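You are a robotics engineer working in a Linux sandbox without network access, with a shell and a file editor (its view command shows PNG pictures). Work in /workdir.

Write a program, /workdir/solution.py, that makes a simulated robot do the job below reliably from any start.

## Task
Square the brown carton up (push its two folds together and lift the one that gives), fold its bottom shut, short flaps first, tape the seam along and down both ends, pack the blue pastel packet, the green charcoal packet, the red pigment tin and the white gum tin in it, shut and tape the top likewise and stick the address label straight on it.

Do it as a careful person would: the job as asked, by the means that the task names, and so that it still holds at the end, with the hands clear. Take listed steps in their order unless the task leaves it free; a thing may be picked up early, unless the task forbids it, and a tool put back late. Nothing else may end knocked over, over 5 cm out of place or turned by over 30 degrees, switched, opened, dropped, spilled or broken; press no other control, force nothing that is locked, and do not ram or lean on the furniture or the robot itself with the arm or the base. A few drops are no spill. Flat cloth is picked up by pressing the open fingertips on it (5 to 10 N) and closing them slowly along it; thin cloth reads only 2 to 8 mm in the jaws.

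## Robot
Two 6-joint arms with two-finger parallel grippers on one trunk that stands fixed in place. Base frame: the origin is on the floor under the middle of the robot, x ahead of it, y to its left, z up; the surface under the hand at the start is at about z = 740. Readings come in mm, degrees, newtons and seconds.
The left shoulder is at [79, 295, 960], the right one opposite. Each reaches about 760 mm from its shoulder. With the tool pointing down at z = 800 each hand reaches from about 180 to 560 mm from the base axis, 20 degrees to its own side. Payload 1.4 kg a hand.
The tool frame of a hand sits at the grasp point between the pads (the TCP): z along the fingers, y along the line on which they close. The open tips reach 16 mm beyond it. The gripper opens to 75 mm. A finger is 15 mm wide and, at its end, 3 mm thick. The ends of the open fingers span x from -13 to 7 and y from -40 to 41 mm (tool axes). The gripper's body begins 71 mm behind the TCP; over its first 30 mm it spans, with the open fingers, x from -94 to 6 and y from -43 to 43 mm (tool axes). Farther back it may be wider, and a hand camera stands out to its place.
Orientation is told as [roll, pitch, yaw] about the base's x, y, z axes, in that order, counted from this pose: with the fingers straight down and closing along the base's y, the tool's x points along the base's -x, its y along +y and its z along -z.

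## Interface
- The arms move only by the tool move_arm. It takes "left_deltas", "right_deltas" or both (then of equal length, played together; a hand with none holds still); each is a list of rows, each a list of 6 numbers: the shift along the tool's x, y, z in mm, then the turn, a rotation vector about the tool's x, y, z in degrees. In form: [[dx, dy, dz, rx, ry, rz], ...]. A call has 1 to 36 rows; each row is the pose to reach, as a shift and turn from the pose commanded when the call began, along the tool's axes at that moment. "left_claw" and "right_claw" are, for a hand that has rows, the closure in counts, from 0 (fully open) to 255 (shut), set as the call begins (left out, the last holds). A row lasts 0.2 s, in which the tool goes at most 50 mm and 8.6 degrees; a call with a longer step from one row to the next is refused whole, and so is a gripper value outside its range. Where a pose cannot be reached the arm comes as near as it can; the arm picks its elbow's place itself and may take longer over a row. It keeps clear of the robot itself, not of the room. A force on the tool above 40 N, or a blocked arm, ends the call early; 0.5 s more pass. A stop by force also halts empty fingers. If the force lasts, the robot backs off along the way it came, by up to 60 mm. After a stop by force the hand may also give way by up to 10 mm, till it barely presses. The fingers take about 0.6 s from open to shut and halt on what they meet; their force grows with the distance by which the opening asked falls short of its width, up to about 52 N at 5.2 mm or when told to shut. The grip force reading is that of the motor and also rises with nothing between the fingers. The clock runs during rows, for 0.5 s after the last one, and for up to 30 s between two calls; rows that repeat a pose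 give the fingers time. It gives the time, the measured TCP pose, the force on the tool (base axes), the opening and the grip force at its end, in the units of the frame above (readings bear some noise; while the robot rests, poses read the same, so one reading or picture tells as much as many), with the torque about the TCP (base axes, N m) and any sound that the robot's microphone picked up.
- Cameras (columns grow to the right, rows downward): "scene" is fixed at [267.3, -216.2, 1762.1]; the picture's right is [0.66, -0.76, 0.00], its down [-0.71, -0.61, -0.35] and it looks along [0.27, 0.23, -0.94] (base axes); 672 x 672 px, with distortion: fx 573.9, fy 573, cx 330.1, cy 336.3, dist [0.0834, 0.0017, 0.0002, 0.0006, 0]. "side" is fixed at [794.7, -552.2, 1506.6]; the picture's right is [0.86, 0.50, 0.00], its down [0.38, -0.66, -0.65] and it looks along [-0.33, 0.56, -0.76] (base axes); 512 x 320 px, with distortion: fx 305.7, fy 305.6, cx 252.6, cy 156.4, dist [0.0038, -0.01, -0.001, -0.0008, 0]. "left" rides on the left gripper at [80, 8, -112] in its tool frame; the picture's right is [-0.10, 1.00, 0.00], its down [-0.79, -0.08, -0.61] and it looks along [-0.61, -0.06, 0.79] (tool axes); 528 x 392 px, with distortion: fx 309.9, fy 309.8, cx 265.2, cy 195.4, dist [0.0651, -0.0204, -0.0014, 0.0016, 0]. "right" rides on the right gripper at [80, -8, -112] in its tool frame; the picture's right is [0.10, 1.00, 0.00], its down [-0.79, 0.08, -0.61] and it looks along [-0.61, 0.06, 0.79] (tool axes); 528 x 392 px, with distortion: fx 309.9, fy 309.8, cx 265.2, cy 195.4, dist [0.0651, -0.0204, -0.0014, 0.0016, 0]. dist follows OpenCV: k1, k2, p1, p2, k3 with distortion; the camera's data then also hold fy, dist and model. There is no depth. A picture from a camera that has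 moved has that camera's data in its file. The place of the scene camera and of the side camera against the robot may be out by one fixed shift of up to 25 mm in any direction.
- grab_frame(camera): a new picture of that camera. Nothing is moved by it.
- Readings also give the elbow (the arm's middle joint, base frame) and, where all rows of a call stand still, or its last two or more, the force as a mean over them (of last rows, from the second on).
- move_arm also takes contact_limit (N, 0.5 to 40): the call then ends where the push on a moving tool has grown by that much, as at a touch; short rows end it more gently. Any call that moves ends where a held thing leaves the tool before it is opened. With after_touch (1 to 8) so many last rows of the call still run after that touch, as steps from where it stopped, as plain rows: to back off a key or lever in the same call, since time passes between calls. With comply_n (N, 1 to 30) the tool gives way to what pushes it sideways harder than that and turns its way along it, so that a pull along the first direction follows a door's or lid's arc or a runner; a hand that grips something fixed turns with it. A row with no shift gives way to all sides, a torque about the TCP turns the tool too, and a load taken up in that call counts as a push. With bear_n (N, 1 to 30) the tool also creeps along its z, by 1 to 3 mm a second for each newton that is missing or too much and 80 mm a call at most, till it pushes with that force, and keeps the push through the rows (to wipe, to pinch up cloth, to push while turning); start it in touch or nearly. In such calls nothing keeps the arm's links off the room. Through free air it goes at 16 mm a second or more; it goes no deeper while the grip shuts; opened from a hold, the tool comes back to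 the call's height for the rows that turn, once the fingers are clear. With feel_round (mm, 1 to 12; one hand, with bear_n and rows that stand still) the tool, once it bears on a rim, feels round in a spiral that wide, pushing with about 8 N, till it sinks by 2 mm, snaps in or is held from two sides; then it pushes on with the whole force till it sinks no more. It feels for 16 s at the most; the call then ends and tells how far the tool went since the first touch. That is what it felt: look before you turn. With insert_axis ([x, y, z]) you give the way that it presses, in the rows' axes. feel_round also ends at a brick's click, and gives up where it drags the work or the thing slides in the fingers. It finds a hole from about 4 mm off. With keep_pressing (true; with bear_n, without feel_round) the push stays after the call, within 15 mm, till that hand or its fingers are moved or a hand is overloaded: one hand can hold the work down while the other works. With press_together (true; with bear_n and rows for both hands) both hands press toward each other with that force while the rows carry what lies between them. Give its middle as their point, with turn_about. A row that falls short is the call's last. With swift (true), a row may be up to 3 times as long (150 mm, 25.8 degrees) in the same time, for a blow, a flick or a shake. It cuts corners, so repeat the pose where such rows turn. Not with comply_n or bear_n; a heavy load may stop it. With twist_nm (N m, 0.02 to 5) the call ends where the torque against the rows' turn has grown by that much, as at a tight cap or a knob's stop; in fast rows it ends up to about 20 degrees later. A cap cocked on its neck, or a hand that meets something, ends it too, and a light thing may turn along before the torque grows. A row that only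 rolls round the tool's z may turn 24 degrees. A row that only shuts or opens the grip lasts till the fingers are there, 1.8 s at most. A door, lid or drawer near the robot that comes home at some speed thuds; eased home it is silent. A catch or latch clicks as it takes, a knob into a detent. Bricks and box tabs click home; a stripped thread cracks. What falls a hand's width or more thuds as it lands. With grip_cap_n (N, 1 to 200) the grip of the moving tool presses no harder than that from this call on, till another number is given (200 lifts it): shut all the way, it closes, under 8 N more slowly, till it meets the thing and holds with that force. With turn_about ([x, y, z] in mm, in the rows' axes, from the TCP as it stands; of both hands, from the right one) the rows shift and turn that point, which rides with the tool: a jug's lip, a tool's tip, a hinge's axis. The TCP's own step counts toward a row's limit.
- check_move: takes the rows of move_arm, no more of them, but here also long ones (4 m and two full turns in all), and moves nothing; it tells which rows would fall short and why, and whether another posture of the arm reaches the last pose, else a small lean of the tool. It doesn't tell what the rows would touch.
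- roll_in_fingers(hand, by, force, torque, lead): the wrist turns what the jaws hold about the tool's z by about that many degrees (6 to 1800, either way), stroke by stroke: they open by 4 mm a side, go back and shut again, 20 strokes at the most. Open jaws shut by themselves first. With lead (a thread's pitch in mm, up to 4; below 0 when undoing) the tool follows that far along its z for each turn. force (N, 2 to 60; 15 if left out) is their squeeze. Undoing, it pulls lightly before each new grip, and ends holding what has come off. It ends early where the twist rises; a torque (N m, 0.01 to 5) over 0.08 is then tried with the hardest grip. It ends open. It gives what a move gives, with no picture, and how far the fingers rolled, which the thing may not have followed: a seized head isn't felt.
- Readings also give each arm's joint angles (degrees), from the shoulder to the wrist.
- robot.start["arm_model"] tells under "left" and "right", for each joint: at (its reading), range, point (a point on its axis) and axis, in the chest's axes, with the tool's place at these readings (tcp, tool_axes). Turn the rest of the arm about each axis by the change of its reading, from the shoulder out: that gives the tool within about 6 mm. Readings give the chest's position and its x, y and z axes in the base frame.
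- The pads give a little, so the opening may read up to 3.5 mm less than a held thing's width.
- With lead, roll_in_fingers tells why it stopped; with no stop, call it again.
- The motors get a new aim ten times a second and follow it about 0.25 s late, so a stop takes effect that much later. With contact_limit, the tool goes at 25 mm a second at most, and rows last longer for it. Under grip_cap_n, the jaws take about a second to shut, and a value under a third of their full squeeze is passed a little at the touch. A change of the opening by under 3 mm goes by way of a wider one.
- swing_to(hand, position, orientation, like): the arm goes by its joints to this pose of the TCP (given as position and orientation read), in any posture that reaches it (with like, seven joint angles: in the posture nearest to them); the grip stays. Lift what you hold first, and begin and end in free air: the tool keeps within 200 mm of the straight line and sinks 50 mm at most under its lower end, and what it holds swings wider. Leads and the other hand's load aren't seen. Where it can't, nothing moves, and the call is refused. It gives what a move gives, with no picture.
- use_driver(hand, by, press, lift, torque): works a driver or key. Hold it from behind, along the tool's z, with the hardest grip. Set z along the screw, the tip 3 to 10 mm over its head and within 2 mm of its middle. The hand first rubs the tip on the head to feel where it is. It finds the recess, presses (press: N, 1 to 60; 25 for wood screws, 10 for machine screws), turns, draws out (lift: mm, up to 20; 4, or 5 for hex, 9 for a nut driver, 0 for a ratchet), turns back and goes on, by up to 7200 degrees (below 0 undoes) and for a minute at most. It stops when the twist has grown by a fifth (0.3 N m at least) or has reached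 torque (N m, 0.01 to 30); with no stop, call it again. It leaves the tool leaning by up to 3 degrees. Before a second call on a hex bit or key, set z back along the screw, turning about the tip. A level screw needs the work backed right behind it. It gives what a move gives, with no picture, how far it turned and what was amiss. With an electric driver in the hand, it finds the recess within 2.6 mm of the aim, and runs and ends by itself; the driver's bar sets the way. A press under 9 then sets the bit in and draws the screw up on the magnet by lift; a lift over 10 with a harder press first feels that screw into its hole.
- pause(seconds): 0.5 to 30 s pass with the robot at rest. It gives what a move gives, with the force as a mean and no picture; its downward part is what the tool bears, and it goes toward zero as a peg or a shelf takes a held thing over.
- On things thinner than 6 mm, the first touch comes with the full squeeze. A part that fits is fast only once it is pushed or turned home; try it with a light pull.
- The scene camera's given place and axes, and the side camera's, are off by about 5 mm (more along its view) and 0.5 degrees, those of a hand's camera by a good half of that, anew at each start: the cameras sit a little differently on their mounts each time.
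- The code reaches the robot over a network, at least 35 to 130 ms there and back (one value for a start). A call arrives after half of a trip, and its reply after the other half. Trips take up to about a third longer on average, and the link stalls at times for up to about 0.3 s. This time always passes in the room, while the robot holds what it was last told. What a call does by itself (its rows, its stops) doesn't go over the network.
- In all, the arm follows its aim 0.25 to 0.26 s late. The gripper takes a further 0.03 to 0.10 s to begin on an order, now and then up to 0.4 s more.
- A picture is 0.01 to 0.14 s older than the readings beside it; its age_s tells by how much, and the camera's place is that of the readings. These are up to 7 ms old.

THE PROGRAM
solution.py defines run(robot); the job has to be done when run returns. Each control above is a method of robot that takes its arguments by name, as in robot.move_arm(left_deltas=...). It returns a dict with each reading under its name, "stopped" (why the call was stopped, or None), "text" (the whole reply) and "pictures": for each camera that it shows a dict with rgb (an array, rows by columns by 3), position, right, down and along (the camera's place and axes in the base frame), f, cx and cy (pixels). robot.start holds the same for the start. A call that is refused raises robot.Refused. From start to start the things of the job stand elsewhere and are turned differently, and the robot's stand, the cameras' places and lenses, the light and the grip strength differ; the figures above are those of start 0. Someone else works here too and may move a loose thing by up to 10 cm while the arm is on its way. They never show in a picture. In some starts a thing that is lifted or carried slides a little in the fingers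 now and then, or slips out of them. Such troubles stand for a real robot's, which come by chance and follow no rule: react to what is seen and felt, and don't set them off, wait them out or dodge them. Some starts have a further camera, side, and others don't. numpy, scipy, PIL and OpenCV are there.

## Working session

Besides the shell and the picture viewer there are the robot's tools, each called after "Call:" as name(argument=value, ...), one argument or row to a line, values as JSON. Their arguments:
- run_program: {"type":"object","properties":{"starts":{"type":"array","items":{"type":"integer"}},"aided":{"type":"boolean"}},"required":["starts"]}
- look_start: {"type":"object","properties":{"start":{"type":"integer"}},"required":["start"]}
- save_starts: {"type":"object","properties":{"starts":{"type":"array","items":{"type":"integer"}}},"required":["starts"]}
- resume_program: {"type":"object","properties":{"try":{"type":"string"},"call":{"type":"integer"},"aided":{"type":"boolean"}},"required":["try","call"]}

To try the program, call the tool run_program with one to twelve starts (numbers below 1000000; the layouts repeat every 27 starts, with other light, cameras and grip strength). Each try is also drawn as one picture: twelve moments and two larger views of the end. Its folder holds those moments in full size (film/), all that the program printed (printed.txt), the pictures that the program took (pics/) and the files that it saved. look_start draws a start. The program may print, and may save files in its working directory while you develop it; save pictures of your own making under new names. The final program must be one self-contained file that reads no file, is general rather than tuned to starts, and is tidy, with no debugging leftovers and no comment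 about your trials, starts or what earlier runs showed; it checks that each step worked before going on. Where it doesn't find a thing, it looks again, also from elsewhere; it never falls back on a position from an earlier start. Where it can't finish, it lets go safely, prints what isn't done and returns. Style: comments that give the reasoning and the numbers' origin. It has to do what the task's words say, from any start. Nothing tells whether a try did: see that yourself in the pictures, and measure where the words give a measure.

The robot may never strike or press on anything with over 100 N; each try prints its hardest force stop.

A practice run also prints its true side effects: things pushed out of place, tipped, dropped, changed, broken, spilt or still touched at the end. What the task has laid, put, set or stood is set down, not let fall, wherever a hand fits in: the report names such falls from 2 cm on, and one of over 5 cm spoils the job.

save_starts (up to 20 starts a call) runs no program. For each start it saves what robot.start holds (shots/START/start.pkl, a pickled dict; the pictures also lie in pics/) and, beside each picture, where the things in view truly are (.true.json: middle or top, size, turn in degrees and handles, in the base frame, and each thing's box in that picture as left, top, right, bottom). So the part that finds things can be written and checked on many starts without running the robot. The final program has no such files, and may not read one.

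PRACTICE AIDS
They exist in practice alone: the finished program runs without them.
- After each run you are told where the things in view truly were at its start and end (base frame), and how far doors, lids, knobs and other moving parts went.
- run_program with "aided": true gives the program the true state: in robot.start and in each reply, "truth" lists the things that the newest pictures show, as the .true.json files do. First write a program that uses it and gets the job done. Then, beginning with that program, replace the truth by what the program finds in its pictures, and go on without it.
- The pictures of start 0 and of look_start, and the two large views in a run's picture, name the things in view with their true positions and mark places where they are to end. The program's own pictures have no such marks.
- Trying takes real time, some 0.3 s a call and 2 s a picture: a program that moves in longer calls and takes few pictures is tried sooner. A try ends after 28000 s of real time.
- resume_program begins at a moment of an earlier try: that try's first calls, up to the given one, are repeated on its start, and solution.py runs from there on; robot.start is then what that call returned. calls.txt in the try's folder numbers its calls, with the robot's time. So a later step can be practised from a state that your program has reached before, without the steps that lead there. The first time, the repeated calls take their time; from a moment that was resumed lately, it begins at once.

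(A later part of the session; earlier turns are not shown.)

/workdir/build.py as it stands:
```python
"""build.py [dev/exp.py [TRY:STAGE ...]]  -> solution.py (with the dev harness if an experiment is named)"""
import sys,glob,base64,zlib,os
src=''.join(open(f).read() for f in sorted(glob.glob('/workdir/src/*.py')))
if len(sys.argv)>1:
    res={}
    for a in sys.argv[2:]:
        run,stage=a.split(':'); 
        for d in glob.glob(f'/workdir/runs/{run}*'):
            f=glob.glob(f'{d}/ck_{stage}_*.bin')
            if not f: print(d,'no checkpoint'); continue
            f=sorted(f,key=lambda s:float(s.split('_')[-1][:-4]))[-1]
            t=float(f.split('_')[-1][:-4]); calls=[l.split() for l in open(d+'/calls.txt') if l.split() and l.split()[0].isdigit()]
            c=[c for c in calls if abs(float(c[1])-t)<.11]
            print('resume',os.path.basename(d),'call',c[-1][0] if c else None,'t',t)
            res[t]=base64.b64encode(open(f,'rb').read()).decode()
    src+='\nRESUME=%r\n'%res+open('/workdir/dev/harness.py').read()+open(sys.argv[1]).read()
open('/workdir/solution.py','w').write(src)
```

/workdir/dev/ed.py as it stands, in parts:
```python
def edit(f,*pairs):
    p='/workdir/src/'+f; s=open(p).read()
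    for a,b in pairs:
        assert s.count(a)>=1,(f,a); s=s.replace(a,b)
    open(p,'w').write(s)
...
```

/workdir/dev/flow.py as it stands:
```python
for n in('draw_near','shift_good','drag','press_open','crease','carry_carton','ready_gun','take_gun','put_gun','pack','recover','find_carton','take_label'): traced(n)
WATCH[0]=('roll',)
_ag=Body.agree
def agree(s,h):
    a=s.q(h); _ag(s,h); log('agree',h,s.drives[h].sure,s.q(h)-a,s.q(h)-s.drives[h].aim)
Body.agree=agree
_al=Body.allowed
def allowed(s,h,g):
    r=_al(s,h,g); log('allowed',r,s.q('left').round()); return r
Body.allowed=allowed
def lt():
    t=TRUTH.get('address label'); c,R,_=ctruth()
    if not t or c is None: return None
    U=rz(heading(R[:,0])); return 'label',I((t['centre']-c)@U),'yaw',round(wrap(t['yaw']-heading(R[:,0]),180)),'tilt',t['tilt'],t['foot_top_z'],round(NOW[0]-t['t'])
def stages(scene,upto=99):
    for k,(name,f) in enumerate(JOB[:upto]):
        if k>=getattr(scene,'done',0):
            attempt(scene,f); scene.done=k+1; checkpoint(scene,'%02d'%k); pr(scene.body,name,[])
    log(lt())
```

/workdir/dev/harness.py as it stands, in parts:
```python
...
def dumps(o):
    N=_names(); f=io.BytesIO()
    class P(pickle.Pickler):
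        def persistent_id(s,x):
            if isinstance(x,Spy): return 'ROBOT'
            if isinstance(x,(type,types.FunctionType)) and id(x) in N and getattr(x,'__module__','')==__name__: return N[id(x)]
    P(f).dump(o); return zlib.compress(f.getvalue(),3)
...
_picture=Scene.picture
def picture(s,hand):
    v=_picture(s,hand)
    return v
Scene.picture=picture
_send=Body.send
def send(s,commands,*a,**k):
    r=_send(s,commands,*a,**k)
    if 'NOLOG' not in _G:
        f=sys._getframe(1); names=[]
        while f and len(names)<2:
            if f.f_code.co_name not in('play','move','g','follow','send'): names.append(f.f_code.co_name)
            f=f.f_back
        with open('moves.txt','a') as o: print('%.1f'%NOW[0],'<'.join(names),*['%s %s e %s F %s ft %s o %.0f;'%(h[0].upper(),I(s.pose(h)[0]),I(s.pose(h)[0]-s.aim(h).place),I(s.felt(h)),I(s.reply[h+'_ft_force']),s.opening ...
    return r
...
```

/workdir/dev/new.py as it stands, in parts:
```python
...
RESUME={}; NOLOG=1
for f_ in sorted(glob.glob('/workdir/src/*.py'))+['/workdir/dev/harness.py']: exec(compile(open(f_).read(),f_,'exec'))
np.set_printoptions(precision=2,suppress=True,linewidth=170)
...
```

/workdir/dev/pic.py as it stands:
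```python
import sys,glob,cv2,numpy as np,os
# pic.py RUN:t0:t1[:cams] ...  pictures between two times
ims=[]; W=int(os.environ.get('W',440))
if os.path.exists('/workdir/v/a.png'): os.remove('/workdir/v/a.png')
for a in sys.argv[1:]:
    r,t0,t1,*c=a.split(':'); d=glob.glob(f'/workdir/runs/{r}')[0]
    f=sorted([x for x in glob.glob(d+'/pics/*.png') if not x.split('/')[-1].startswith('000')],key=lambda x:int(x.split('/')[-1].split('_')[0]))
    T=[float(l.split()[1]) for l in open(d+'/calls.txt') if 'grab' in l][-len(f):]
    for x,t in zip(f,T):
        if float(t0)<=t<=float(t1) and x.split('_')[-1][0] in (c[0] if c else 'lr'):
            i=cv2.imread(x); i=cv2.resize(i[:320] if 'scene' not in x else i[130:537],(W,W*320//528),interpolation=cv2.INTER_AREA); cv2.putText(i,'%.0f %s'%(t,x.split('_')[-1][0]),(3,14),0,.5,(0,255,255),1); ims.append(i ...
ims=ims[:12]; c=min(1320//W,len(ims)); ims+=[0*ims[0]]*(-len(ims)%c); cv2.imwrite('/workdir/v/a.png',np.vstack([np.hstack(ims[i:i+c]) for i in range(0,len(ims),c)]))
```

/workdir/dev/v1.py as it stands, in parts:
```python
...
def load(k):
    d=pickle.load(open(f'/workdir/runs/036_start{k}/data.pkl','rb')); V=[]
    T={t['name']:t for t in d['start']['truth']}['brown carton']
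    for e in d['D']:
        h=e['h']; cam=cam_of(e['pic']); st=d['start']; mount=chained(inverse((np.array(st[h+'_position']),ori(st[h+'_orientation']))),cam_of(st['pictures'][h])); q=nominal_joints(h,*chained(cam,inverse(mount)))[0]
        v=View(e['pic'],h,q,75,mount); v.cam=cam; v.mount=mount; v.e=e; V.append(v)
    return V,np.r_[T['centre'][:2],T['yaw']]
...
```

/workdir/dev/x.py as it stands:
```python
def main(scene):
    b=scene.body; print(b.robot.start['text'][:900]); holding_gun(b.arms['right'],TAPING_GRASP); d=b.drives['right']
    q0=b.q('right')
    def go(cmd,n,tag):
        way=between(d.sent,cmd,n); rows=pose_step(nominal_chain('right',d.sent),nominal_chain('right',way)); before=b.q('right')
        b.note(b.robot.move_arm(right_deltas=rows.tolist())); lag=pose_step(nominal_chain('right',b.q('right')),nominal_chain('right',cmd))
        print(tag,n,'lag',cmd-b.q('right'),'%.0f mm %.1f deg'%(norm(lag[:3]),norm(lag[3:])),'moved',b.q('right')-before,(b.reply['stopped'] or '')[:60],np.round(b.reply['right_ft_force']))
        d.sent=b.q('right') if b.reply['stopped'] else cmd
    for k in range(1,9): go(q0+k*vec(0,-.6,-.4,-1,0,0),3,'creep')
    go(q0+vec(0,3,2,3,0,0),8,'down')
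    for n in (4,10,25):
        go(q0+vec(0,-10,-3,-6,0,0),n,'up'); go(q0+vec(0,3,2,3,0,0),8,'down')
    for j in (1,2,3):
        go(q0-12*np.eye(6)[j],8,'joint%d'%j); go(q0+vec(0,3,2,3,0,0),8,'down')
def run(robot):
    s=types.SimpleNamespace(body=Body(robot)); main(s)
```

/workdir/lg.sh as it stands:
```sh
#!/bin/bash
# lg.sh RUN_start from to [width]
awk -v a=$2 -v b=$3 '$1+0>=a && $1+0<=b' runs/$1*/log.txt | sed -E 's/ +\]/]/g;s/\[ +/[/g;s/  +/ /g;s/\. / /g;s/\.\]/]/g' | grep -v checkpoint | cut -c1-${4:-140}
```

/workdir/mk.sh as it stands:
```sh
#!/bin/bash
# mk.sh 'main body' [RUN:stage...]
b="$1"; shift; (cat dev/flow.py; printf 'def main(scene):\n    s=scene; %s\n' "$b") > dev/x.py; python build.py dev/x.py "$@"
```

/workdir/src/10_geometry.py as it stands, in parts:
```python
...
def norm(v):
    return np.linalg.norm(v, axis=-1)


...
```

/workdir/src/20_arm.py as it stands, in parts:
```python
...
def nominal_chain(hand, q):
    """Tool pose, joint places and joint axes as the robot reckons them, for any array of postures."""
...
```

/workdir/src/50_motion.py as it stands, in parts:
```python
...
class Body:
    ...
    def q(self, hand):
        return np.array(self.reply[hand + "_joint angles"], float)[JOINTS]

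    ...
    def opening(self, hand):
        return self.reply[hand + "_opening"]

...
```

```bash
cd /workdir; for s in 1 11 9 4 13 6; do echo == $s; grep 'stick_label<' runs/060_start$s/moves.txt | grep -v -E 'settle|travel' | cut -d' ' -f1,3- | head -16; done; grep STOP runs/060_start{1,11}/log.txt | grep '40 N' | cut -c200-; grep -h ' label ' runs/060*/log.txt | grep yaw; grep -h "^[0-9.]* ('label" runs/060*/log.txt
```

```text
== 1
1171.0 L 450,-180,935 e 1,-3,1 F 5,-4,-4 ft 0,-1,2 o 0;
1178.2 L 425,-153,859 e 2,1,4 F -1,0,0 ft 0,0,3 o 0;
1191.6 R 466,-239,847 e 0,0,0 F 0,0,-1 ft 0,1,0 o 0;
== 11
1298.4 L 444,-91,941 e -1,-3,7 F 0,1,0 ft 0,-1,2 o 0;
1305.4 L 421,-63,860 e 2,1,3 F 1,-1,-1 ft -2,0,3 o 0;
1344.1 R 433,-108,843 e 0,0,0 F 0,0,-1 ft 0,0,2 o 0;
== 9
1500.3 L 390,-221,939 e 2,-1,6 F 0,-1,-1 ft 0,1,2 o 0;
1507.4 L 369,-193,860 e 3,-1,4 F -2,2,1 ft 1,1,3 o 0;
1553.5 R 391,-226,841 e -3,-1,-7 F 0,-1,-8 ft 1,1,7 o 0;
1554.6 L 366,-188,855 e 1,4,-4 F -2,1,1 ft 1,1,-3 o 8;
1558.2 L 335,-150,879 e 1,2,-2 F -5,5,3 ft 2,-4,-2 o 8;
1559.2 R 396,-226,854 e 2,-1,-3 F 1,-1,7 ft 0,0,-2 o 0;
1591.4 R 389,-163,853 e 1,2,-4 F 0,1,7 ft 0,-1,-2 o 0;
1592.4 R 392,-161,897 e 4,4,0 F 0,1,5 ft 0,-1,-2 o 0;
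== 4
1445.8 L 425,-116,934 e -1,-3,1 F 5,-3,-4 ft 0,-1,2 o 0;
1453.0 L 399,-91,860 e 2,0,4 F -2,1,1 ft 0,1,3 o 0;
1499.9 R 427,-120,845 e -5,-3,-3 F 1,0,-11 ft 1,2,8 o 0;
1501.1 L 396,-86,856 e -1,5,-4 F -2,1,2 ft 0,1,-4 o 8;
1504.8 L 359,-59,880 e 2,1,-2 F -7,4,5 ft 3,-3,-2 o 8;
1505.8 R 433,-117,858 e 0,0,1 F 0,0,6 ft -1,1,-1 o 0;
1537.7 R 412,-63,859 e 1,-2,2 F 0,0,6 ft 1,1,-1 o 0;
1538.8 R 415,-61,899 e 4,1,2 F -1,0,8 ft 0,0,-1 o 0;
== 13
1303.7 L 425,-231,938 e -1,-2,5 F 6,-7,-6 ft 0,-1,1 o 0;
1310.7 L 415,-198,860 e -1,-3,4 F 4,-5,-4 ft -1,0,2 o 0;
1354.2 R 421,-239,845 e -5,0,-3 F 0,0,-10 ft 1,1,9 o 0;
1355.4 L 412,-195,856 e -3,1,-4 F -4,5,5 ft 0,-1,-2 o 8;
1359.0 L 396,-147,875 e -4,1,-6 F -6,9,7 ft 3,-5,-1 o 8;
1360.0 R 427,-237,857 e 0,1,0 F 0,0,7 ft 0,0,-3 o 0;
1392.6 R 441,-176,859 e 0,3,2 F 0,0,6 ft 0,0,-2 o 0;
1393.6 R 444,-176,901 e 3,4,4 F -1,0,6 ft 0,0,-1 o 0;
== 6
1421.5 L 451,-129,936 e 3,0,1 F -2,1,1 ft 1,0,3 o 0;
1428.8 L 423,-106,863 e 2,0,5 F -1,0,0 ft 1,0,2 o 0;
1472.2 R 449,-141,843 e -5,0,-5 F 0,0,-10 ft 0,1,9 o 0;
1473.4 L 420,-104,861 e 0,3,-1 F -1,1,0 ft 1,0,-3 o 8;
1477.2 L 383,-72,880 e 1,3,-3 F -4,3,3 ft 2,-2,-2 o 8;
1478.4 R 454,-139,856 e 0,2,-1 F 0,0,3 ft 1,0,-1 o 0;
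1510.3 R 435,-86,853 e 1,-2,-3 F 0,1,7 ft 1,0,-2 o 0;
1511.4 R 441,-86,899 e 7,-2,2 F 0,0,5 ft 0,0,-1 o 0;
] [array([ 60.,  39.,   0., 102., -20., 103., -80.]), array([ 4., 35.,  0., 85., 58., 93., 90.])]
[] [array([ 40.,  27.,   0., 127., -31.,  87.,  89.]), array([20., 39.,  0., 81., 60., 85., 75.])]
1406.6 ('label', '0,-39,53', 'yaw', 90, 'tilt', 0, [845.0, 845.0], 0)
1667.2 ('label', '2,-39,56', 'yaw', -84, 'tilt', 3, [845.0, 852.0], 0)
1399.5 ('label', '-1,-42,53', 'yaw', 88, 'tilt', 0, [845.0, 845.0], 0)
1224.4 ('label', '-1,-32,54', 'yaw', -89, 'tilt', 0, [845.0, 846.0], 0)
1546.2 ('label', '-1,-38,53', 'yaw', -89, 'tilt', 0, [845.0, 846.0], 0)
1518.6 ('label', '0,-40,53', 'yaw', -89, 'tilt', 0, [845.0, 845.0], 0)
1600.3 ('label', '0,-36,53', 'yaw', -90, 'tilt', 0, [845.0, 845.0], 0)
```

```bash
cd /workdir; ./lg.sh 060_start7 150 275 150;  awk '$1>185 && $1<203' runs/060_start7/moves.txt; cat src/65_places.py; python dev/pic.py 060_start7:190:200 060_start7:215:225
```

```text
168.0 clear the table 
168.0 > drag carton 6
172.9 fit 2 share 0.77 [398.3 -64.4 740] -90.3 moved [1.5 -0.2 0] [2 0 0 0 0 0 0 0 0]
188.4 fit 2 share 0.77 [439.1 -66.5 740] -87.8 moved [1.6 -2.8 0] [2 0 0 0 0 0 0 0 0]
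188.4 > press_open 142
191.4 fit 2 share 0.70 [438.9 -66.7 740] -88.0 moved [-0.1 -0.2 0] [2 0 0 0 0 0 0 0 0]
201.0 STOP stopped in row 7 (left hand): the force on the tool passed its limit at 40 N (the readings are from after the stop); the commanded pose is 
201.0 ! press_open a move was stopped: stopped in row 7 (left hand): the force on the tool passed its limit at 40 N (the readings are from after the s
201.0 > recover
207.1 > find_carton
207.9 agree left True [0.2 0 0.1 -0.1 -0.4 0] [0.2 -0.9 1.5 -1.2 -0.4 0.7]
208.7 agree right True [-0.2 0 0 0 0 -0.1] [-0.4 -0.9 1.3 -0.1 0.5 -0.3]
219.6 fit 2 share 0.82 [435.9 -29.3 740] -87.1 moved [-3 37.3 0] [2.3 0 0 0 0 0 0 0 0]
219.6 fit 2 share 0.81 [435.8 -28.4 740] -87.1 moved [-2.2 -0.4 0] [2.3 0 0 0 0 0 0 0 0]
219.6 fit 2 share 0.81 [435.9 -29.3 740] -87.1 moved [-3.2 37.1 0] [2.3 0 0 0 0 0 0 0 0]
219.6 fit 2 share 0.82 [435.8 -28.4 740] -87.1 moved [-2.2 -0.4 0] [2.3 0 0 0 0 0 0 0 0]
219.6 fit 2 share 0.82 [435.9 -29.4 740] -87.1 moved [-3.2 37.1 0] [2.3 0 0 0 0 0 0 0 0]
219.6 fit 2 share 0.81 [435.2 -28.3 740] -87.1 moved [9.2 -4.3 0] [2.3 0 0 0 0 0 0 0 0]
219.6 fit 2 share 0.00 [439.1 -66.5 740] -87.8 moved [0 0 0] [57 0 0 0 0 0 0 0 0]
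219.6 fit 2 share 0.00 [402 -12 740] -79.8 moved [0 0 0] [57 0 0 0 0 0 0 0 0]
219.6 fit 2 share 0.00 [442.5 -154.4 740] -87.8 moved [0 0 0] [87 0 0 0 0 0 0 0 0]
219.6 fit 2 share 0.00 [430 -56 740] -87.8 moved [0 0 0] [87 0 0 0 0 0 0 0 0]
233.0 fit 4 share 0.84 [434.6 -29.3 740] -87.0 moved [-4.3 37.3 0] [2.4 0 0 0 0 0 0 0 0]
233.0 fit 4 share 0.84 [434.4 -28.4 740] -86.9 moved [-3.6 -0.4 0] [2.4 0 0 0 0 0 0 0 0]
233.0 fit 4 share 0.84 [434.6 -29.3 740] -87.0 moved [-4.4 37.2 0] [2.4 0 0 0 0 0 0 0 0]
233.0 fit 4 share 0.84 [434.4 -28.4 740] -86.9 moved [-3.6 -0.4 0] [2.4 0 0 0 0 0 0 0 0]
233.0 fit 4 share 0.84 [434.6 -29.3 740] -87.0 moved [-4.5 37.1 0] [2.4 0 0 0 0 0 0 0 0]
233.0 fit 4 share 0.84 [434.1 -28.7 740] -87.0 moved [4.1 11.3 0] [2.4 0 0 0 0 0 0 0 0]
233.0 fit 4 share 0.00 [439.1 -66.5 740] -87.8 moved [0 0 0] [57 0 0 0 0 0 0 0 0]
233.0 fit 4 share 0.00 [422 -104 740] -87.8 moved [0 0 0] [57 0 0 0 0 0 0 0 0]
233.0 fit 4 share 0.00 [442.5 -154.4 740] -87.8 moved [0 0 0] [87 0 0 0 0 0 0 0 0]
233.0 fit 4 share 0.00 [434 -184 740] -87.8 moved [0 0 0] [87 0 0 0 0 0 0 0 0]
233.0 > drag carton 6
242.5 fit 2 share 0.82 [435.1 -29.9 740] -87.2 moved [0.5 -0.6 0] [2.4 0 0 0 0 0 0 0 0]
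258.4 fit 2 share 0.81 [441.9 -68.1 740] -88.0 moved [2.3 -1 0] [2.4 0 0 0 0 0 0 0 0]
258.4 > press_open 142
262.0 fit 2 share 0.74 [441.3 -66.8 740] -88.0 moved [-0.6 1.3 0] [2.4 0 0 0 0 0 0 0 0]
270.5 STOP stopped in row 5 (left hand): the force on the tool passed its limit at 40 N (the readings are from after the stop); the commanded pose is 
270.5 ! press_open a move was stopped: stopped in row 5 (left hand): the force on the tool passed its limit at 40 N (the readings are from after the s
270.5 > recover
185.2 drag<lay_out L 459,-28,806 e 5,-5,9 F -1,1,5 ft 1,0,-2 o 0; R 472,-253,811 e 7,0,7 F -1,0,2 ft 0,0,-2 o 0;
186.8 grip<drag L 456,-25,807 e 1,-2,10 F 0,1,3 ft 6,-4,0 o 75;
188.4 grip<drag R 469,-253,813 e 4,0,8 F 0,0,2 ft 1,0,-1 o 75;
191.4 travel<press_open L 435,73,813 e 1,0,0 F 1,0,1 ft 5,-2,-1 o 75; R 449,-372,816 e -1,-3,3 F 1,0,2 ft 6,1,0 o 75;
194.2 press_open<square_up L 439,69,784 e 5,-4,21 F 2,-2,-6 ft -4,2,12 o 28; R 445,-372,761 e -4,-3,-2 F 0,-1,-1 ft 0,0,2 o 0;
195.2 settle<press_open L 442,70,775 e 8,-3,12 F 1,-3,-8 ft -3,3,16 o 4; R 450,-368,766 e 1,1,3 F 1,2,2 ft 1,0,-2 o 0;
196.2 settle<press_open L 442,72,771 e 8,-1,8 F -1,-2,-7 ft -4,4,15 o 0; R 452,-368,764 e 2,0,1 F 1,1,2 ft -6,-1,2 o 0;
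197.2 settle<press_open L 442,71,771 e 8,-2,8 F -1,-1,-5 ft -1,4,20 o 0; R 449,-369,762 e -1,0,-1 F 0,0,0 ft 1,-1,1 o 0;
199.0 press_open<square_up L 442,71,767 e 8,-3,24 F 2,-4,-10 ft -8,7,28 o 0; R 447,-369,741 e -3,0,-2 F 1,0,-2 ft 0,0,4 o 0;
201.0 press_open<square_up L 455,34,773 e 0,0,0 F 0,0,-1 ft 3,-2,4 o 0; R 446,-328,743 e 0,0,0 F 0,0,1 ft 0,0,0 o 0;
202.0 draw_back<recover L 456,36,771 e 1,2,-1 F 1,-3,-3 ft -2,0,4 o 0; R 446,-328,742 e -1,0,0 F -1,1,0 ft -4,-2,2 o 0;


# ---------------------------------------------------------------- where to work

def free_plan(outlines, edges=(0, 1000)):
    """A function that tells how far points are from the convex hulls of the outlines and from the table's edges."""
    free = ((PLAN[..., 0] > edges[0]) & (PLAN[..., 1] < edges[1])).astype(np.uint8)
    for points in outlines:
        cv2.fillConvexPoly(free, cv2.convexHull(((points - PLAN[0, 0])[:, 1::-1] / CELL).round().astype(np.int32)), 0)
    distances = CELL * cv2.distanceTransform(free, cv2.DIST_L2, 5)

    def gap(points):
        cells = ((points - PLAN[0, 0])[..., :2] / CELL).round().astype(int).clip(0, np.array(free.shape) - 1)
        return distances[cells[..., 0], cells[..., 1]]
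    return gap


def on_table(x, y, yaw):
    return np.stack(np.broadcast_arrays(x, y, TABLE), -1), rz(yaw)


def carried(pose, points):
    return pose[0][..., None, :] + points @ transposed(pose[1])


# The outline of the flat carton, and of that with room for a fingertip beside each fold.
FLAT_OUTLINE = vec(*[(x, y, 0) for x in np.linspace(-120, 290, 18) for y in (-137, 137)],
                   *[(x, y, 0) for x in (-120, 290) for y in np.linspace(-137, 137, 12)])
SQUARING_OUTLINE = np.vstack([FLAT_OUTLINE, [(x, y, 0) for x in (-175, 325) for y in (-40, 0, 40)]])
FOOTPRINT = block(-124, 124, -89, 89, 0, 1).corners


def squaring_merit(scene, x, y, yaw):
    """How well the flat carton lies for both hands, and so that the right one can get at its bottom flaps after."""
    gap = free_plan([corners_of(part) for part in scene.parts("carton", *GOODS)])
    clear = gap(carried(on_table(x, y, yaw), SQUARING_OUTLINE)).min(-1)
    return (np.minimum(clear - 22, 0) / 10 + np.minimum(x - max(430, scene.edges[0] + 75), 0) / 25
            - ((x - 440) / 70) ** 2 - ((y + 70) / 75) ** 2 - ((yaw + 88) / 14) ** 2)


def choose_places(scene):
    """Where the carton is squared, folded and taped, and where the left hand can reach down into it."""
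    x, y, yaw = grid(np.arange(380, 500, 6.0), np.arange(-160, 30, 8.0), np.arange(-100, -69, 3.0))
    k = np.argmax(squaring_merit(scene, x, y, yaw))
    scene.squaring_spot = on_table(x[k], y[k], yaw[k])
    scene.taping_spots = {"bottom": choose_taping_spot(scene, (0, 0)), "top": choose_taping_spot(scene, (90, 90))}
    # Pointing straight down, the left hand reaches 470 mm from its shoulder; its end wall lies 120 mm nearer.
    x = max(390, scene.edges[0] + 92)
    scene.packing_spot, scene.folding_spot = (on_table(x, 300 - np.sqrt(max(0, reach ** 2 - (x - 60) ** 2)), -90)
                                              for reach in (450, 520))


def carton_zones(scene):
    """The parts of the table that the carton is going to pass over."""
    squaring = np.vstack([carried(pose, SQUARING_OUTLINE) for pose in (scene.squaring_spot, scene.things["carton"].pose)])
    spots = scene.folding_spot, scene.packing_spot, *scene.taping_spots.values()
    working = np.vstack([carried(pose, FOOTPRINT) for pose in spots])
    return [squaring, working] if scene.things["carton"].build is lying_carton_parts else [working]
```

View /workdir/v/a.png

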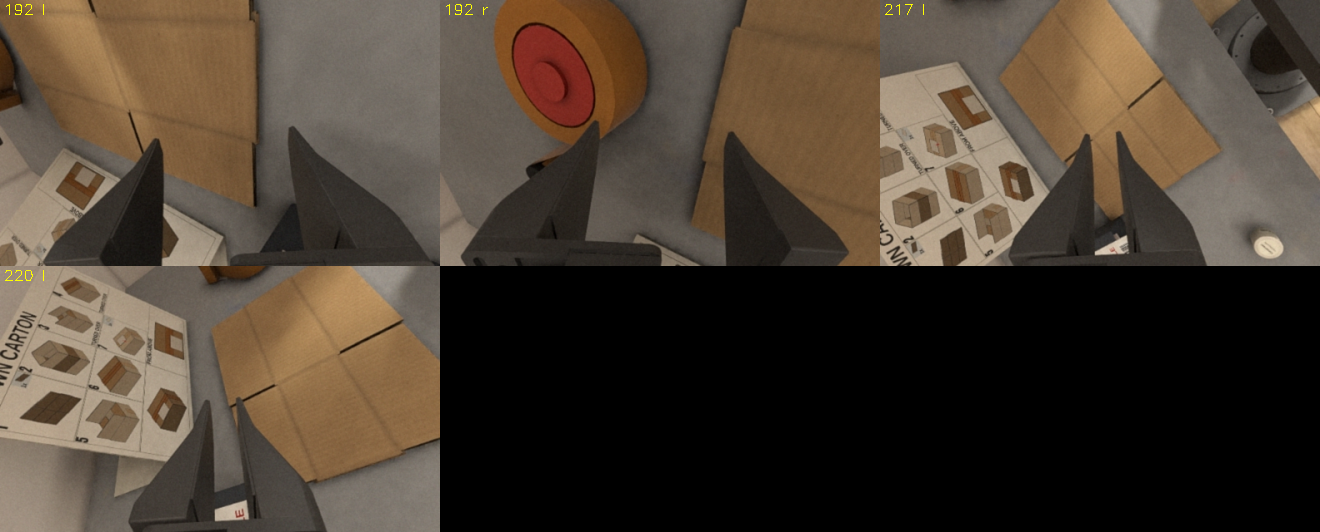

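```bash
cd /workdir; ./lg.sh 060_start8 0 100 120 | head -40; cat src/45_finding.py; cat dev/l2.py | head -30; python - <<'E'
import cv2,glob,numpy as np
cv2.imwrite('/workdir/v/a.png',cv2.imread(glob.glob('/workdir/runs/060_start8/pics/000_scene.png')[0]))
E
```

```text
60.4 fit 18 share 0.81 [436.7 -182.6 740] -78.1 moved [-17.3 -14.6 0] [2 0 0 0 0 0 0 0 0]
60.4 fit 18 share 0.82 [671 -618.1 769] 9.4 moved [-7 5.9 0] 
60.4 fit 18 share 0.98 [654.2 68.3 815] -120.6 moved [4.2 0.3 0] 
60.4 fit 18 share 0.82 [466 36.3 740] 89.6 moved [-0 0.3 0] 
60.4 fit 18 share 0.80 [375.2 16.1 740] 55.4 moved [1.2 0.1 0] 
60.4 fit 18 share 0.35 [542.7 15.9 740] 0.0 moved [0.7 -4.1 0] 
69.4 fit 19 share 0.33 [542.7 15.9 740] 0.0 moved [0.7 -4.1 0] 
73.2 fit 20 share 0.33 [542.6 16.8 740] 0.0 moved [0.6 -7.2 0] 
84.0 fit 21 share 0.34 [542.7 15.9 740] 0.0 moved [0.7 -4.1 0] 
88.6 fit 22 share 0.34 [542.7 15.9 740] 0.0 moved [0.7 -4.1 0] 
88.6 > recover


# ---------------------------------------------------------------- finding things on the table

# The table as a plan of square cells; rows run along x, columns along y.
CELL = 4.0
PLAN = np.stack(np.meshgrid(np.arange(110, 950, CELL), np.arange(-760, 600, CELL), [0.0], indexing="ij"), -1)[:, :, 0]


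def corners_of(part):
    return part.pose[0] + part.shape.corners @ part.pose[1].T


def outline_of(thing):
    return np.vstack([corners_of(part) for part in thing.parts()])


def colour_plan(eyes, views, colour, height, known=()):
    """How far the views agree, from 0 to 1, that each cell has the colour; known parts are looked past."""
    total, count = 0, 0.5
    for view in views:
        camera = eyes.camera(view)
        covered = np.zeros(view.free.shape, np.float32)
        for part in known:
            corners, depths = view.project(camera, corners_of(part))
            if depths.min() > 20:
                cv2.fillConvexPoly(covered, cv2.convexHull(corners.astype(np.int32)), 1)
        pixels, depth = view.project(camera, PLAN + height * Z)
        seen = view.shows(pixels, depth) & (view.sample(covered, pixels) == 0)
        total = total + seen * likeness(colour, view.sample(view.image, pixels))
        count = count + seen
    return (total / count).astype(np.float32)


def table_edges(eyes, views):
    """x of the table's front edge and y of its left one: where the plan turns grey along most of a line."""
    grey = colour_plan(eyes, views, "grey", TABLE)
    xs, ys = PLAN[:, 0, 0], PLAN[0, :, 1]
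    step = np.r_[-np.linspace(0.2, 1, 8), np.linspace(1, 0.2, 8)]
    front = xs[np.correlate(grey[xs < 500][:, np.abs(ys + 100) < 500].mean(1), step).argmax() + 8] - CELL / 2
    near = (xs > front + 20) & (xs < 540)
    return front, ys[ys > 350][np.correlate(grey[near][:, ys > 350].mean(0), step).argmin() + 8] - CELL / 2


def candidates(eyes, views, thing, yaws, edges, known):
    """Poses at which the thing's footprint has its colours and the band round it has not, the best first."""
    scores = np.zeros((len(yaws), *PLAN.shape[:2]), np.float32)
    for colour in sorted({part.colour for part in thing.parts()} - {None, "pale"}):
        pieces = [corners_of(part) - thing.place for part in thing.parts() if part.colour == colour]
        corners = np.vstack(pieces)
        # A white thing shows best by its lit top, the others by their sides.
        height = corners[:, 2].max() if colour == "white" else corners[:, 2].mean()
        plan = colour_plan(eyes, views, colour, thing.place[2] + height, known)
        # The floor tells nothing: it is as brown as a carton that juts out over it.
        plan[(PLAN[..., 0] < edges[0]) | (PLAN[..., 1] > edges[1])] = 0.5 * (colour == "brown")
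        half = int(norm(corners).max() / CELL) + 6
        for score, yaw in zip(scores, yaws):
            inside = np.zeros((2 * half + 1,) * 2, np.float32)
            for piece in pieces:
                cells = (piece @ rz(yaw).T)[:, 1::-1] / CELL + half
                cv2.fillConvexPoly(inside, cv2.convexHull((16 * cells).astype(np.int32)), 1, shift=4)
            band = cv2.dilate(inside, np.ones((9, 9))) - inside
            score += cv2.filter2D(plan, -1, inside / inside.sum() - band / band.sum(), borderType=cv2.BORDER_REPLICATE)
    for _ in range(3):
        k, i, j = np.unravel_index(scores.argmax(), scores.shape)
        yield Thing(thing.build, (PLAN[i, j] + thing.place[2] * Z, rz(yaws[k]) @ thing.axes), thing.shape), scores.max()
        scores[:, norm(PLAN - PLAN[i, j]) < 40] = -1
exec(open('/workdir/dev/new.py').read())
L=pickle.load(open('/workdir/dev/layouts.pkl','rb'))
def synth(k):
    d=L[k]; s=Scene(Fake(0)); s.edges=d['edges']; P=lambda n:on_table(*d[n][0],d[n][1])
    s.things['card']=Thing(card_parts,P('card')); s.things['feeder']=Thing(feeder_parts,P('feeder')); s.things['label']=Thing(label_parts,chained(P('feeder'),LABEL_ON_FEEDER))
    s.things['gun']=Thing(gun_parts,(P('gun')[0]+29*Z,P('gun')[1])); return s
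if __name__=='__main__':
  def fit(s,t,*a,**k): t.share=1; return t
  Eyes.fit=fit; Scene.picture=lambda s,h:s.first_views[h]; _c=choose_pinch
  def choose_pinch(s):
    g,a=_c(s); print('skew %d %d'%(heading(g[:,2])-90,a),end=' '); return g,a
  for k in L:
    try:
        s=synth(k); s.step_aside(*HANDS); s.things['carton']=standing(choose_taping_spot(s,(90,90)),90,(90,90),(90,90)); print(k,end=': '); stick_label(s); c=s.things['carton']; print('ok',I(c.place[:2]),round(heading(c.axes[:,0])),end='; ')
    except (GiveUp,KeyError) as e: print(repr(e))
```

View /workdir/v/a.png

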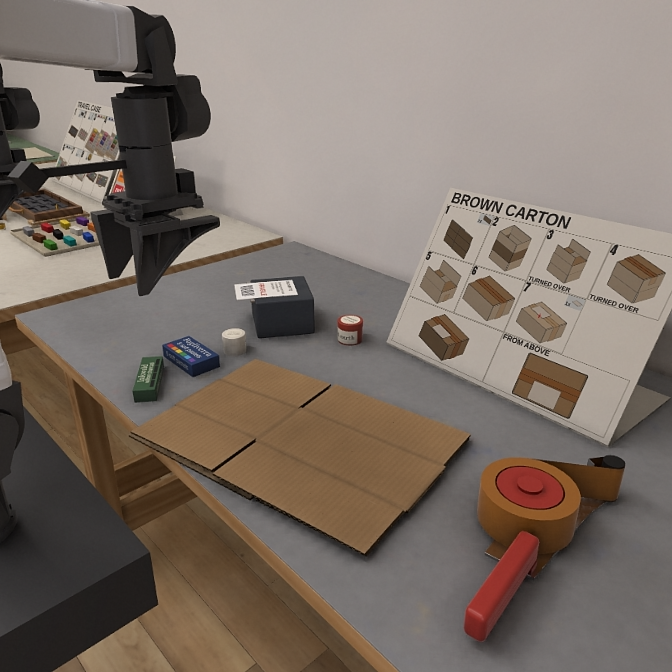

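```bash
cd /workdir; cat > /tmp/e.py <<'E'
exec(open('/workdir/dev/ed.py').read())
edit('/workdir/dev/harness.py',("""    v=_picture(s,hand)
""","""    v=_picture(s,hand)
    if 'NOLOG' not in _G:
        f=sys._getframe(1); names=[]
        while f and len(names)<4: names.append(f.f_code.co_name); f=f.f_back
        VIEWS.append((NOW[0],names,dumps((v,{h:a.errors for h,a in s.body.arms.items()},s.eyes.cov,s.things))))
"""),
("o %.0f;'%(h[0].upper(),","o %.0f lag %.0f;'%(h[0].upper(),"),
("s.opening(h)) for h in commands]","s.opening(h),norm(nominal_chain(h,s.drives[h].sent).place-nominal_chain(h,s.q(h)).place)) for h in commands]"))
E
cat dev/ed.py; python /tmp/e.py; ./mk.sh "survey(s); log({n:(I(t.place),round(heading(t.axes[:,0])),round(t.share,2),tr(n)) for n,t in s.things.items()})"; python - <<'E'
import pickle,glob,json
L=pickle.load(open('/workdir/dev/layouts.pkl','rb'))
for k,d in L.items(): print(k,{n:(v if n=='edges' else (tuple(int(x) for x in v[0]),int(v[1]))) for n,v in d.items()})
E
```

```text
def edit(f,*pairs):
    p='/workdir/src/'+f; s=open(p).read()
    for a,b in pairs:
        assert s.count(a)>=1,(f,a); s=s.replace(a,b)
    open(p,'w').write(s)
def between_(f,a,b,new):
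    p='/workdir/src/'+f; s=open(p).read(); i=s.index(a); j=s.index(b,i) if b else len(s); open(p,'w').write(s[:i]+new+s[j:])
0 {'edges': (np.float64(282.0), np.float64(464.0)), 'blue packet': ((522, 183), 84), 'green packet': ((449, 226), -95), 'red tin': ((548, 316), -129), 'white tin': ((680, 86), 86), 'feeder': ((670, 210), -85), 'carton': ((450, -11), -94), 'card': ((718, -192), -87), 'gun': ((650, -460), 10)}
1 {'edges': (np.float64(306.0), np.float64(548.0)), 'blue packet': ((464, 185), -95), 'green packet': ((363, 136), -60), 'red tin': ((548, 47), -84), 'white tin': ((572, 182), 19), 'card': ((778, -240), -90), 'gun': ((710, -548), 10), 'feeder': ((696, 105), -90)}
2 {'edges': (np.float64(326.0), np.float64(568.0)), 'blue packet': ((513, 327), -171), 'green packet': ((446, 189), 68), 'red tin': ((552, 238), -94), 'white tin': ((530, 159), 63), 'carton': ((508, -55), -80), 'card': ((776, -260), -88), 'gun': ((554, -716), 10), 'feeder': ((666, 180), -104)}
3 {'edges': (np.float64(262.0), np.float64(544.0)), 'blue packet': ((471, 99), 3), 'green packet': ((336, 248), -19), 'red tin': ((568, 267), 103), 'white tin': ((444, 240), 175), 'carton': ((459, -98), -93), 'card': ((714, -200), -90), 'gun': ((654, -508), 10), 'feeder': ((646, 155), -90)}
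4 {'edges': (190, np.float64(384.0)), 'blue packet': ((486, 71), -93), 'green packet': ((288, 132), 124), 'red tin': ((557, -44), 37), 'white tin': ((394, 92), -105), 'carton': ((355, -145), -89), 'card': ((640, -260), -88), 'gun': ((606, -676), 10), 'feeder': ((631, 132), -104)}
5 {'edges': (np.float64(386.0), np.float64(560.0)), 'blue packet': ((484, 115), 65), 'green packet': ((400, 133), 95), 'red tin': ((655, 101), -96), 'white tin': ((640, 170), -20), 'carton': ((515, -101), -89), 'card': ((836, -260), -88), 'gun': ((818, -504), 10), 'feeder': ((784, 168), -55)}
6 {'edges': (np.float64(282.0), np.float64(540.0)), 'blue packet': ((427, 185), 106), 'green packet': ((335, 150), -94), 'red tin': ((531, 276), -90), 'white tin': ((603, 266), -108), 'feeder': ((646, 155), -90), 'carton': ((455, -65), -90), 'card': ((750, -240), -90), 'gun': ((710, -644), 10)}
7 {'edges': (np.float64(234.0), np.float64(552.0)), 'blue packet': ((365, 145), -87), 'green packet': ((285, 150), -94), 'red tin': ((587, 13), -66), 'white tin': ((331, 257), -75), 'feeder': ((596, 155), -90), 'gun': ((626, -612), 10), 'carton': ((405, -65), -90), 'card': ((714, -120), -90)}
8 {'edges': (np.float64(294.0), np.float64(448.0)), 'blue packet': ((469, 41), -90), 'green packet': ((380, 20), 56), 'red tin': ((734, -86), -86), 'white tin': ((549, 23), 138), 'carton': ((446, -180), -78), 'card': ((770, -336), -90), 'gun': ((706, -588), 10), 'feeder': ((681, 60), -120)}
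9 {'edges': (np.float64(206.0), np.float64(436.0)), 'blue packet': ((366, 185), -74), 'green packet': ((365, 54), -69), 'red tin': ((585, 180), -159), 'white tin': ((510, 24), 119), 'carton': ((407, -191), -63), 'card': ((656, -260), -88), 'gun': ((610, -584), 10), 'feeder': ((710, 22), -98)}
10 {'edges': (np.float64(266.0), np.float64(384.0)), 'blue packet': ((386, 170), 48), 'green packet': ((497, 222), 118), 'red tin': ((610, 267), -156), 'white tin': ((293, 43), -49), 'carton': ((474, -148), -106), 'card': ((722, -348), -81), 'gun': ((678, -688), 10), 'feeder': ((707, 76), -105)}
11 {'edges': (np.float64(326.0), np.float64(568.0)), 'blue packet': ((494, 321), -180), 'green packet': ((387, 198), -89), 'red tin': ((471, 215), -36), 'white tin': ((574, 146), -13), 'carton': ((470, -51), -75), 'card': ((776, -260), -88), 'gun': ((726, -496), 10), 'feeder': ((698, 193), -114)}
12 {'edges': (np.float64(266.0), np.float64(528.0)), 'blue packet': ((438, 13), -91), 'green packet': ((331, 89), -118), 'red tin': ((497, 161), -65), 'white tin': ((524, -9), -179), 'carton': ((408, -218), -54), 'card': ((730, -208), -87), 'gun': ((670, -580), 10), 'feeder': ((676, 71), -72)}
13 {'edges': (190, np.float64(384.0)), 'blue packet': ((396, 153), -160), 'green packet': ((377, 330), -97), 'red tin': ((561, -10), 127), 'white tin': ((498, 286), 101), 'carton': ((323, -86), -71), 'card': ((622, -296), -78), 'gun': ((550, -632), 10), 'feeder': ((630, 180), -53)}
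14 {'edges': (np.float64(262.0), np.float64(544.0)), 'blue packet': ((410, 220), 149), 'green packet': ((308, 154), 74), 'red tin': ((573, 207), 168), 'white tin': ((539, 49), -38), 'carton': ((493, -124), -90), 'card': ((734, -232), -90), 'gun': ((678, -540), 10), 'feeder': ((646, 105), -90)}
15 {'edges': (np.float64(330.0), np.float64(384.0)), 'blue packet': ((523, 331), 20), 'green packet': ((421, 214), -87), 'red tin': ((560, 113), 32), 'white tin': ((489, 229), 30), 'carton': ((503, -73), -83), 'card': ((780, -260), -88), 'gun': ((750, -484), 10), 'feeder': ((705, 149), -95)}
16 {'edges': (np.float64(270.0), np.float64(432.0)), 'blue packet': ((415, 195), -87), 'green packet': ((352, 282), -3), 'red tin': ((295, 161), 75), 'white tin': ((539, 209), 145), 'feeder': ((646, 205), -90), 'carton': ((455, -15), -90), 'card': ((720, -260), -88), 'gun': ((494, -568), 10)}
17 {'edges': (np.float64(258.0), np.float64(440.0)), 'blue packet': ((432, 157), 62), 'green packet': ((313, 100), 71), 'red tin': ((536, 170), -88), 'white tin': ((633, -43), 91), 'carton': ((455, -165), -90), 'card': ((718, -284), -90), 'gun': ((670, -588), 10), 'feeder': ((646, 55), -90)}
18 {'edges': (np.float64(318.0), np.float64(456.0)), 'blue packet': ((561, -28), -117), 'green packet': ((421, -18), -85), 'red tin': ((580, 130), 151), 'white tin': ((501, 95), 158), 'carton': ((506, -244), -97), 'card': ((768, -260), -88), 'gun': ((714, -632), 10), 'feeder': ((741, -52), -77)}
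19 {'edges': (np.float64(318.0), np.float64(472.0)), 'blue packet': ((465, 45), -87), 'green packet': ((385, 50), -94), 'red tin': ((431, 172), 148), 'white tin': ((341, -52), 88), 'carton': ((505, -165), -90), 'card': ((768, -260), -88), 'gun': ((734, -588), 10), 'feeder': ((696, 55), -90)}
20 {'edges': (np.float64(298.0), np.float64(532.0)), 'blue packet': ((449, 238), 94), 'green packet': ((341, 206), -136), 'red tin': ((605, 291), -144), 'white tin': ((546, 99), -123), 'carton': ((484, -85), -100), 'card': ((748, -260), -88), 'gun': ((766, -736), 10), 'feeder': ((705, 102), -76)}
21 {'edges': (np.float64(214.0), np.float64(504.0)), 'blue packet': ((386, 53), 157), 'green packet': ((268, 91), -112), 'red tin': ((432, 147), -24), 'white tin': ((487, 32), 69), 'carton': ((345, -164), -57), 'card': ((664, -260), -88), 'gun': ((394, -564), 10), 'feeder': ((605, 77), -77)}
22 {'edges': (np.float64(266.0), np.float64(516.0)), 'blue packet': ((396, 67), -85), 'green packet': ((322, 219), 46), 'red tin': ((651, -51), -31), 'white tin': ((473, 105), -148), 'carton': ((454, -134), -66), 'card': ((716, -260), -88), 'gun': ((374, -332), 10), 'feeder': ((617, 189), -77)}
23 {'edges': (np.float64(282.0), np.float64(452.0)), 'blue packet': ((342, -8), -62), 'green packet': ((532, 47), -82), 'red tin': ((380, 151), 69), 'white tin': ((431, 3), 91), 'carton': ((380, -234), -79), 'card': ((714, -364), -96), 'gun': ((686, -644), 10), 'feeder': ((684, 23), -82)}
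24 {'edges': (np.float64(342.0), np.float64(568.0)), 'blue packet': ((485, 226), 111), 'green packet': ((371, 140), -116), 'red tin': ((594, 139), -25), 'white tin': ((688, 16), 163), 'carton': ((422, -66), -76), 'card': ((792, -260), -88), 'gun': ((686, -488), 10), 'feeder': ((633, 281), -74)}
25 {'edges': (190, np.float64(400.0)), 'blue packet': ((400, 126), -97), 'green packet': ((312, 226), -106), 'red tin': ((516, 79), 12), 'white tin': ((564, 304), -19), 'carton': ((407, -102), -97), 'card': ((640, -260), -88), 'gun': ((658, -620), 10), 'feeder': ((623, 106), -90)}
26 {'edges': (np.float64(294.0), np.float64(436.0)), 'blue packet': ((415, -5), -87), 'green packet': ((314, 44), -86), 'red tin': ((604, 138), -66), 'white tin': ((502, 18), 99), 'carton': ((404, -208), -67), 'card': ((710, -332), -90), 'gun': ((702, -648), 10), 'feeder': ((654, -31), -108)}Traceback (most recent call last):
  File "/tmp/e.py", line 2, in <module>
    edit('/workdir/dev/harness.py',("""    v=_picture(s,hand)
    ~~~~^^^^^^^^^^^^^^^^^^^^^^^^^^^^^^^^^^^^^^^^^^^^^^^^^^^^^
    ""","""    v=_picture(s,hand)
    ^^^^^^^^^^^^^^^^^^^^^^^^^^^^^
    ...<5 lines>...
    ("o %.0f;'%(h[0].upper(),","o %.0f lag %.0f;'%(h[0].upper(),"),
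    ^^^^^^^^^^^^^^^^^^^^^^^^^^^^^^^^^^^^^^^^^^^^^^^^^^^^^^^^^^^^^^^
    ("s.opening(h)) for h in commands]","s.opening(h),norm(nominal_chain(h,s.drives[h].sent).place-nominal_chain(h,s.q(h)).place)) for h in commands]"))
    ^^^^^^^^^^^^^^^^^^^^^^^^^^^^^^^^^^^^^^^^^^^^^^^^^^^^^^^^^^^^^^^^^^^^^^^^^^^^^^^^^^^^^^^^^^^^^^^^^^^^^^^^^^^^^^^^^^^^^^^^^^^^^^^^^^^^^^^^^^^^^^^^^^^^
  File "<string>", line 2, in edit
FileNotFoundError: [Errno 2] No such file or directory: '/workdir/src//workdir/dev/harness.py'
```

Call:
run_program(
  starts=[8],
  aided=true,
)

```text
start 8: the program ran to its end; ended at 61 s after 35 calls; force stops 0; side effects: none; picture: runs/063_start8/film.png
truly, at the start (base frame, mm): brown carton middle [446.0, -180.0, 742.0], turned -78.0 degrees; blue pastel packet middle [469.0, 41.0, 752.0], turned -90.0 degrees; brown carton inside top [403.0, -189.0, 828.0], turned -78.0 degrees; green charcoal packet middle [380.0, 20.0, 751.0], turned 56.0 degrees; red pigment tin middle [734.0, -86.0, 761.0], turned -86.0 degrees; white gum tin middle [549.0, 23.0, 758.0], turned 138.0 degrees; address label middle [659.0, 73.0, 815.0], turned -120.0 degrees; brown carton left bottom flap middle [351.0, -165.0, 749.0], turned to 0.0 degrees (shut 90.0, open 0.0); brown carton front bottom flap middle [355.0, -200.0, 742.0], turned to 0.0 degrees (shut 90.0, open 0.0); brown carton left wall middle [439.0, -146.0, 749.0], turned to 2.0 degrees (shut 90.0, open 0.0); brown carton back bottom flap middle [391.0, -366.0, 752.0], turned to 0.0 degrees (shut 90.0, open 0.0); brown carton left top flap middle [527.0, -126.0, 749.0], turned to 0.0 degrees (shut 90.0, open 0.0); brown carton front top flap middle [538.0, -160.0, 742.0], turned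 to 0.0 degrees (shut 90.0, open 0.0); brown carton back wall middle [483.0, -346.0, 752.0], turned to 178.0 degrees (shut 90.0, open 0.0); brown carton right bottom flap middle [402.0, -399.0, 745.0], turned to -0.0 degrees (shut 90.0, open 0.0); brown carton right wall middle [490.0, -380.0, 745.0], turned to 2.0 degrees (shut 90.0, open 0.0)
truly, at the end (base frame, mm): brown carton middle [446.0, -180.0, 742.0], turned -78.0 degrees; blue pastel packet middle [469.0, 41.0, 752.0], turned -90.0 degrees; brown carton inside top [403.0, -189.0, 828.0], turned -78.0 degrees; green charcoal packet middle [380.0, 20.0, 751.0], turned 56.0 degrees; red pigment tin middle [734.0, -86.0, 761.0], turned -86.0 degrees; white gum tin middle [549.0, 23.0, 758.0], turned 138.0 degrees; address label middle [659.0, 73.0, 815.0], turned -120.0 degrees; brown carton left bottom flap middle [351.0, -165.0, 749.0], turned to 0.0 degrees (shut 90.0, open 0.0); brown carton front bottom flap middle [355.0, -200.0, 742.0], turned to 0.0 degrees (shut 90.0, open 0.0); brown carton left wall middle [439.0, -146.0, 749.0], turned to 2.0 degrees (shut 90.0, open 0.0); brown carton right bottom flap middle [402.0, -399.0, 745.0], turned to -0.0 degrees (shut 90.0, open 0.0); brown carton back bottom flap middle [391.0, -366.0, 752.0], turned to 0.0 degrees (shut 90.0, open 0.0); red tape gun middle [524.0, -586.0, 769.0], turned 10.0 degrees; brown carton left top flap middle [527.0, -126.0, 749.0], turned to 0.0 degrees (shut 90.0, open 0.0); brown carton right wall middle [490.0, -380.0, 745.0], turned to 2.0 degrees (shut 90.0, open 0.0); brown carton front top flap middle [538.0, -160.0, 742.0], turned to 0.0 degrees (shut 90.0, open 0.0)
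truly, parts that move: brown carton left bottom flap turns from 90 (shut) to 0 (open) degrees: 0 at the start, 0 to 0 on the way, 0 at the end; brown carton front bottom flap turns from 90 (shut) to 0 (open) degrees: 0 at the start, 0 to 0 on the way, 0 at the end; brown carton left wall turns from 90 (shut) to 0 (open) degrees: 2 at the start, 2 to 2 on the way, 2 at the end; brown carton back bottom flap turns from 90 (shut) to 0 (open) degrees: 0 at the start, 0 to 0 on the way, 0 at the end; brown carton left top flap turns from 90 (shut) to 0 (open) degrees: 0 at the start, 0 to 0 on the way, 0 at the end; brown carton front top flap turns from 90 (shut) to 0 (open) degrees: 0 at the start, 0 to 0 on the way, 0 at the end; brown carton back wall turns from 90 (shut) to 0 (open) degrees: 178 at the start, 178 to 178 on the way, 178 at the end; brown carton right bottom flap turns from 90 (shut) to 0 (open) degrees: -0 at the start, -0 to -0 on the way, -0 at the end
```

```bash
cd /workdir; sed -i "s#'/workdir/dev/harness.py'#'../dev/harness.py'#" /tmp/e.py; python /tmp/e.py; cat runs/063_start8/log.txt | cut -c1-900; W=330 python dev/pic.py 063_start8:10:15 063_start8:30:48:l
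```

```text
61.2 fit 18 share 0.81 [ 437.2 -182.8  740. ] -78.0 moved [-16.8 -14.8   0. ] [2. 0. 0. 0. 0. 0. 0. 0. 0.]
61.2 fit 18 share 0.82 [ 672.1 -616.3  769. ] 9.6 moved [-5.9  3.7  0. ] 
61.2 fit 18 share 0.97 [656.8  68.6 815. ] -120.5 moved [-1.2  0.6  0. ] 
61.2 fit 18 share 0.83 [469.1  36.3 740. ] 89.6 moved [-0.9  0.3  0. ] 
61.2 fit 18 share 0.80 [378.   16.2 740. ] 55.4 moved [0.  0.2 0. ] 
61.2 fit 18 share 0.60 [732.  -89.1 740. ] 0.0 moved [ 2.  -1.1  0. ] 
61.2 fit 18 share 0.77 [547.5  19.6 740. ] 0.0 moved [ 1.5 -0.4  0. ] 
61.2 fit 18 share 0.81 [ 441.9 -183.2  740. ] -77.9 moved [ 4.8 -0.3  0. ] [2. 0. 0. 0. 0. 0. 0. 0. 0.]
61.2 {'carton': ('442,-183,740', -78, np.float64(0.81), ([446.0, -180.0, 742.0], -78.0, 0, 0)), 'gun': ('672,-616,769', 10, np.float64(0.82), ([524.0, -586.0, 769.0], 10.0, 0, 0)), 'card': ('770,-364,740', -90, 0.0, None), 'label': ('657,69,815', -120, np.float64(0.97), ([659.0, 73.0, 815.0], -120.0, 0, 0)), 'feeder': ('679,55,740', -120, 0.0, None), 'blue packet': ('469,36,740', 90, np.float64(0.83), ([469.0, 41.0, 752.0], -90.0, 0, 0)), 'green packet': ('378,16,740', 55, np.float64(0.8), ([380.0, 20.0, 751.0], 56.0, 0, 0)), 'red tin': ('732,-89,740', 0, np.float64(0.6), ([734.0, -86.0, 761.0], -86.0, 0, 0)), 'white tin': ('547,20,740', 0, np.float64(0.77), ([549.0, 23.0, 758.0], 138.0, 0, 0))}
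```

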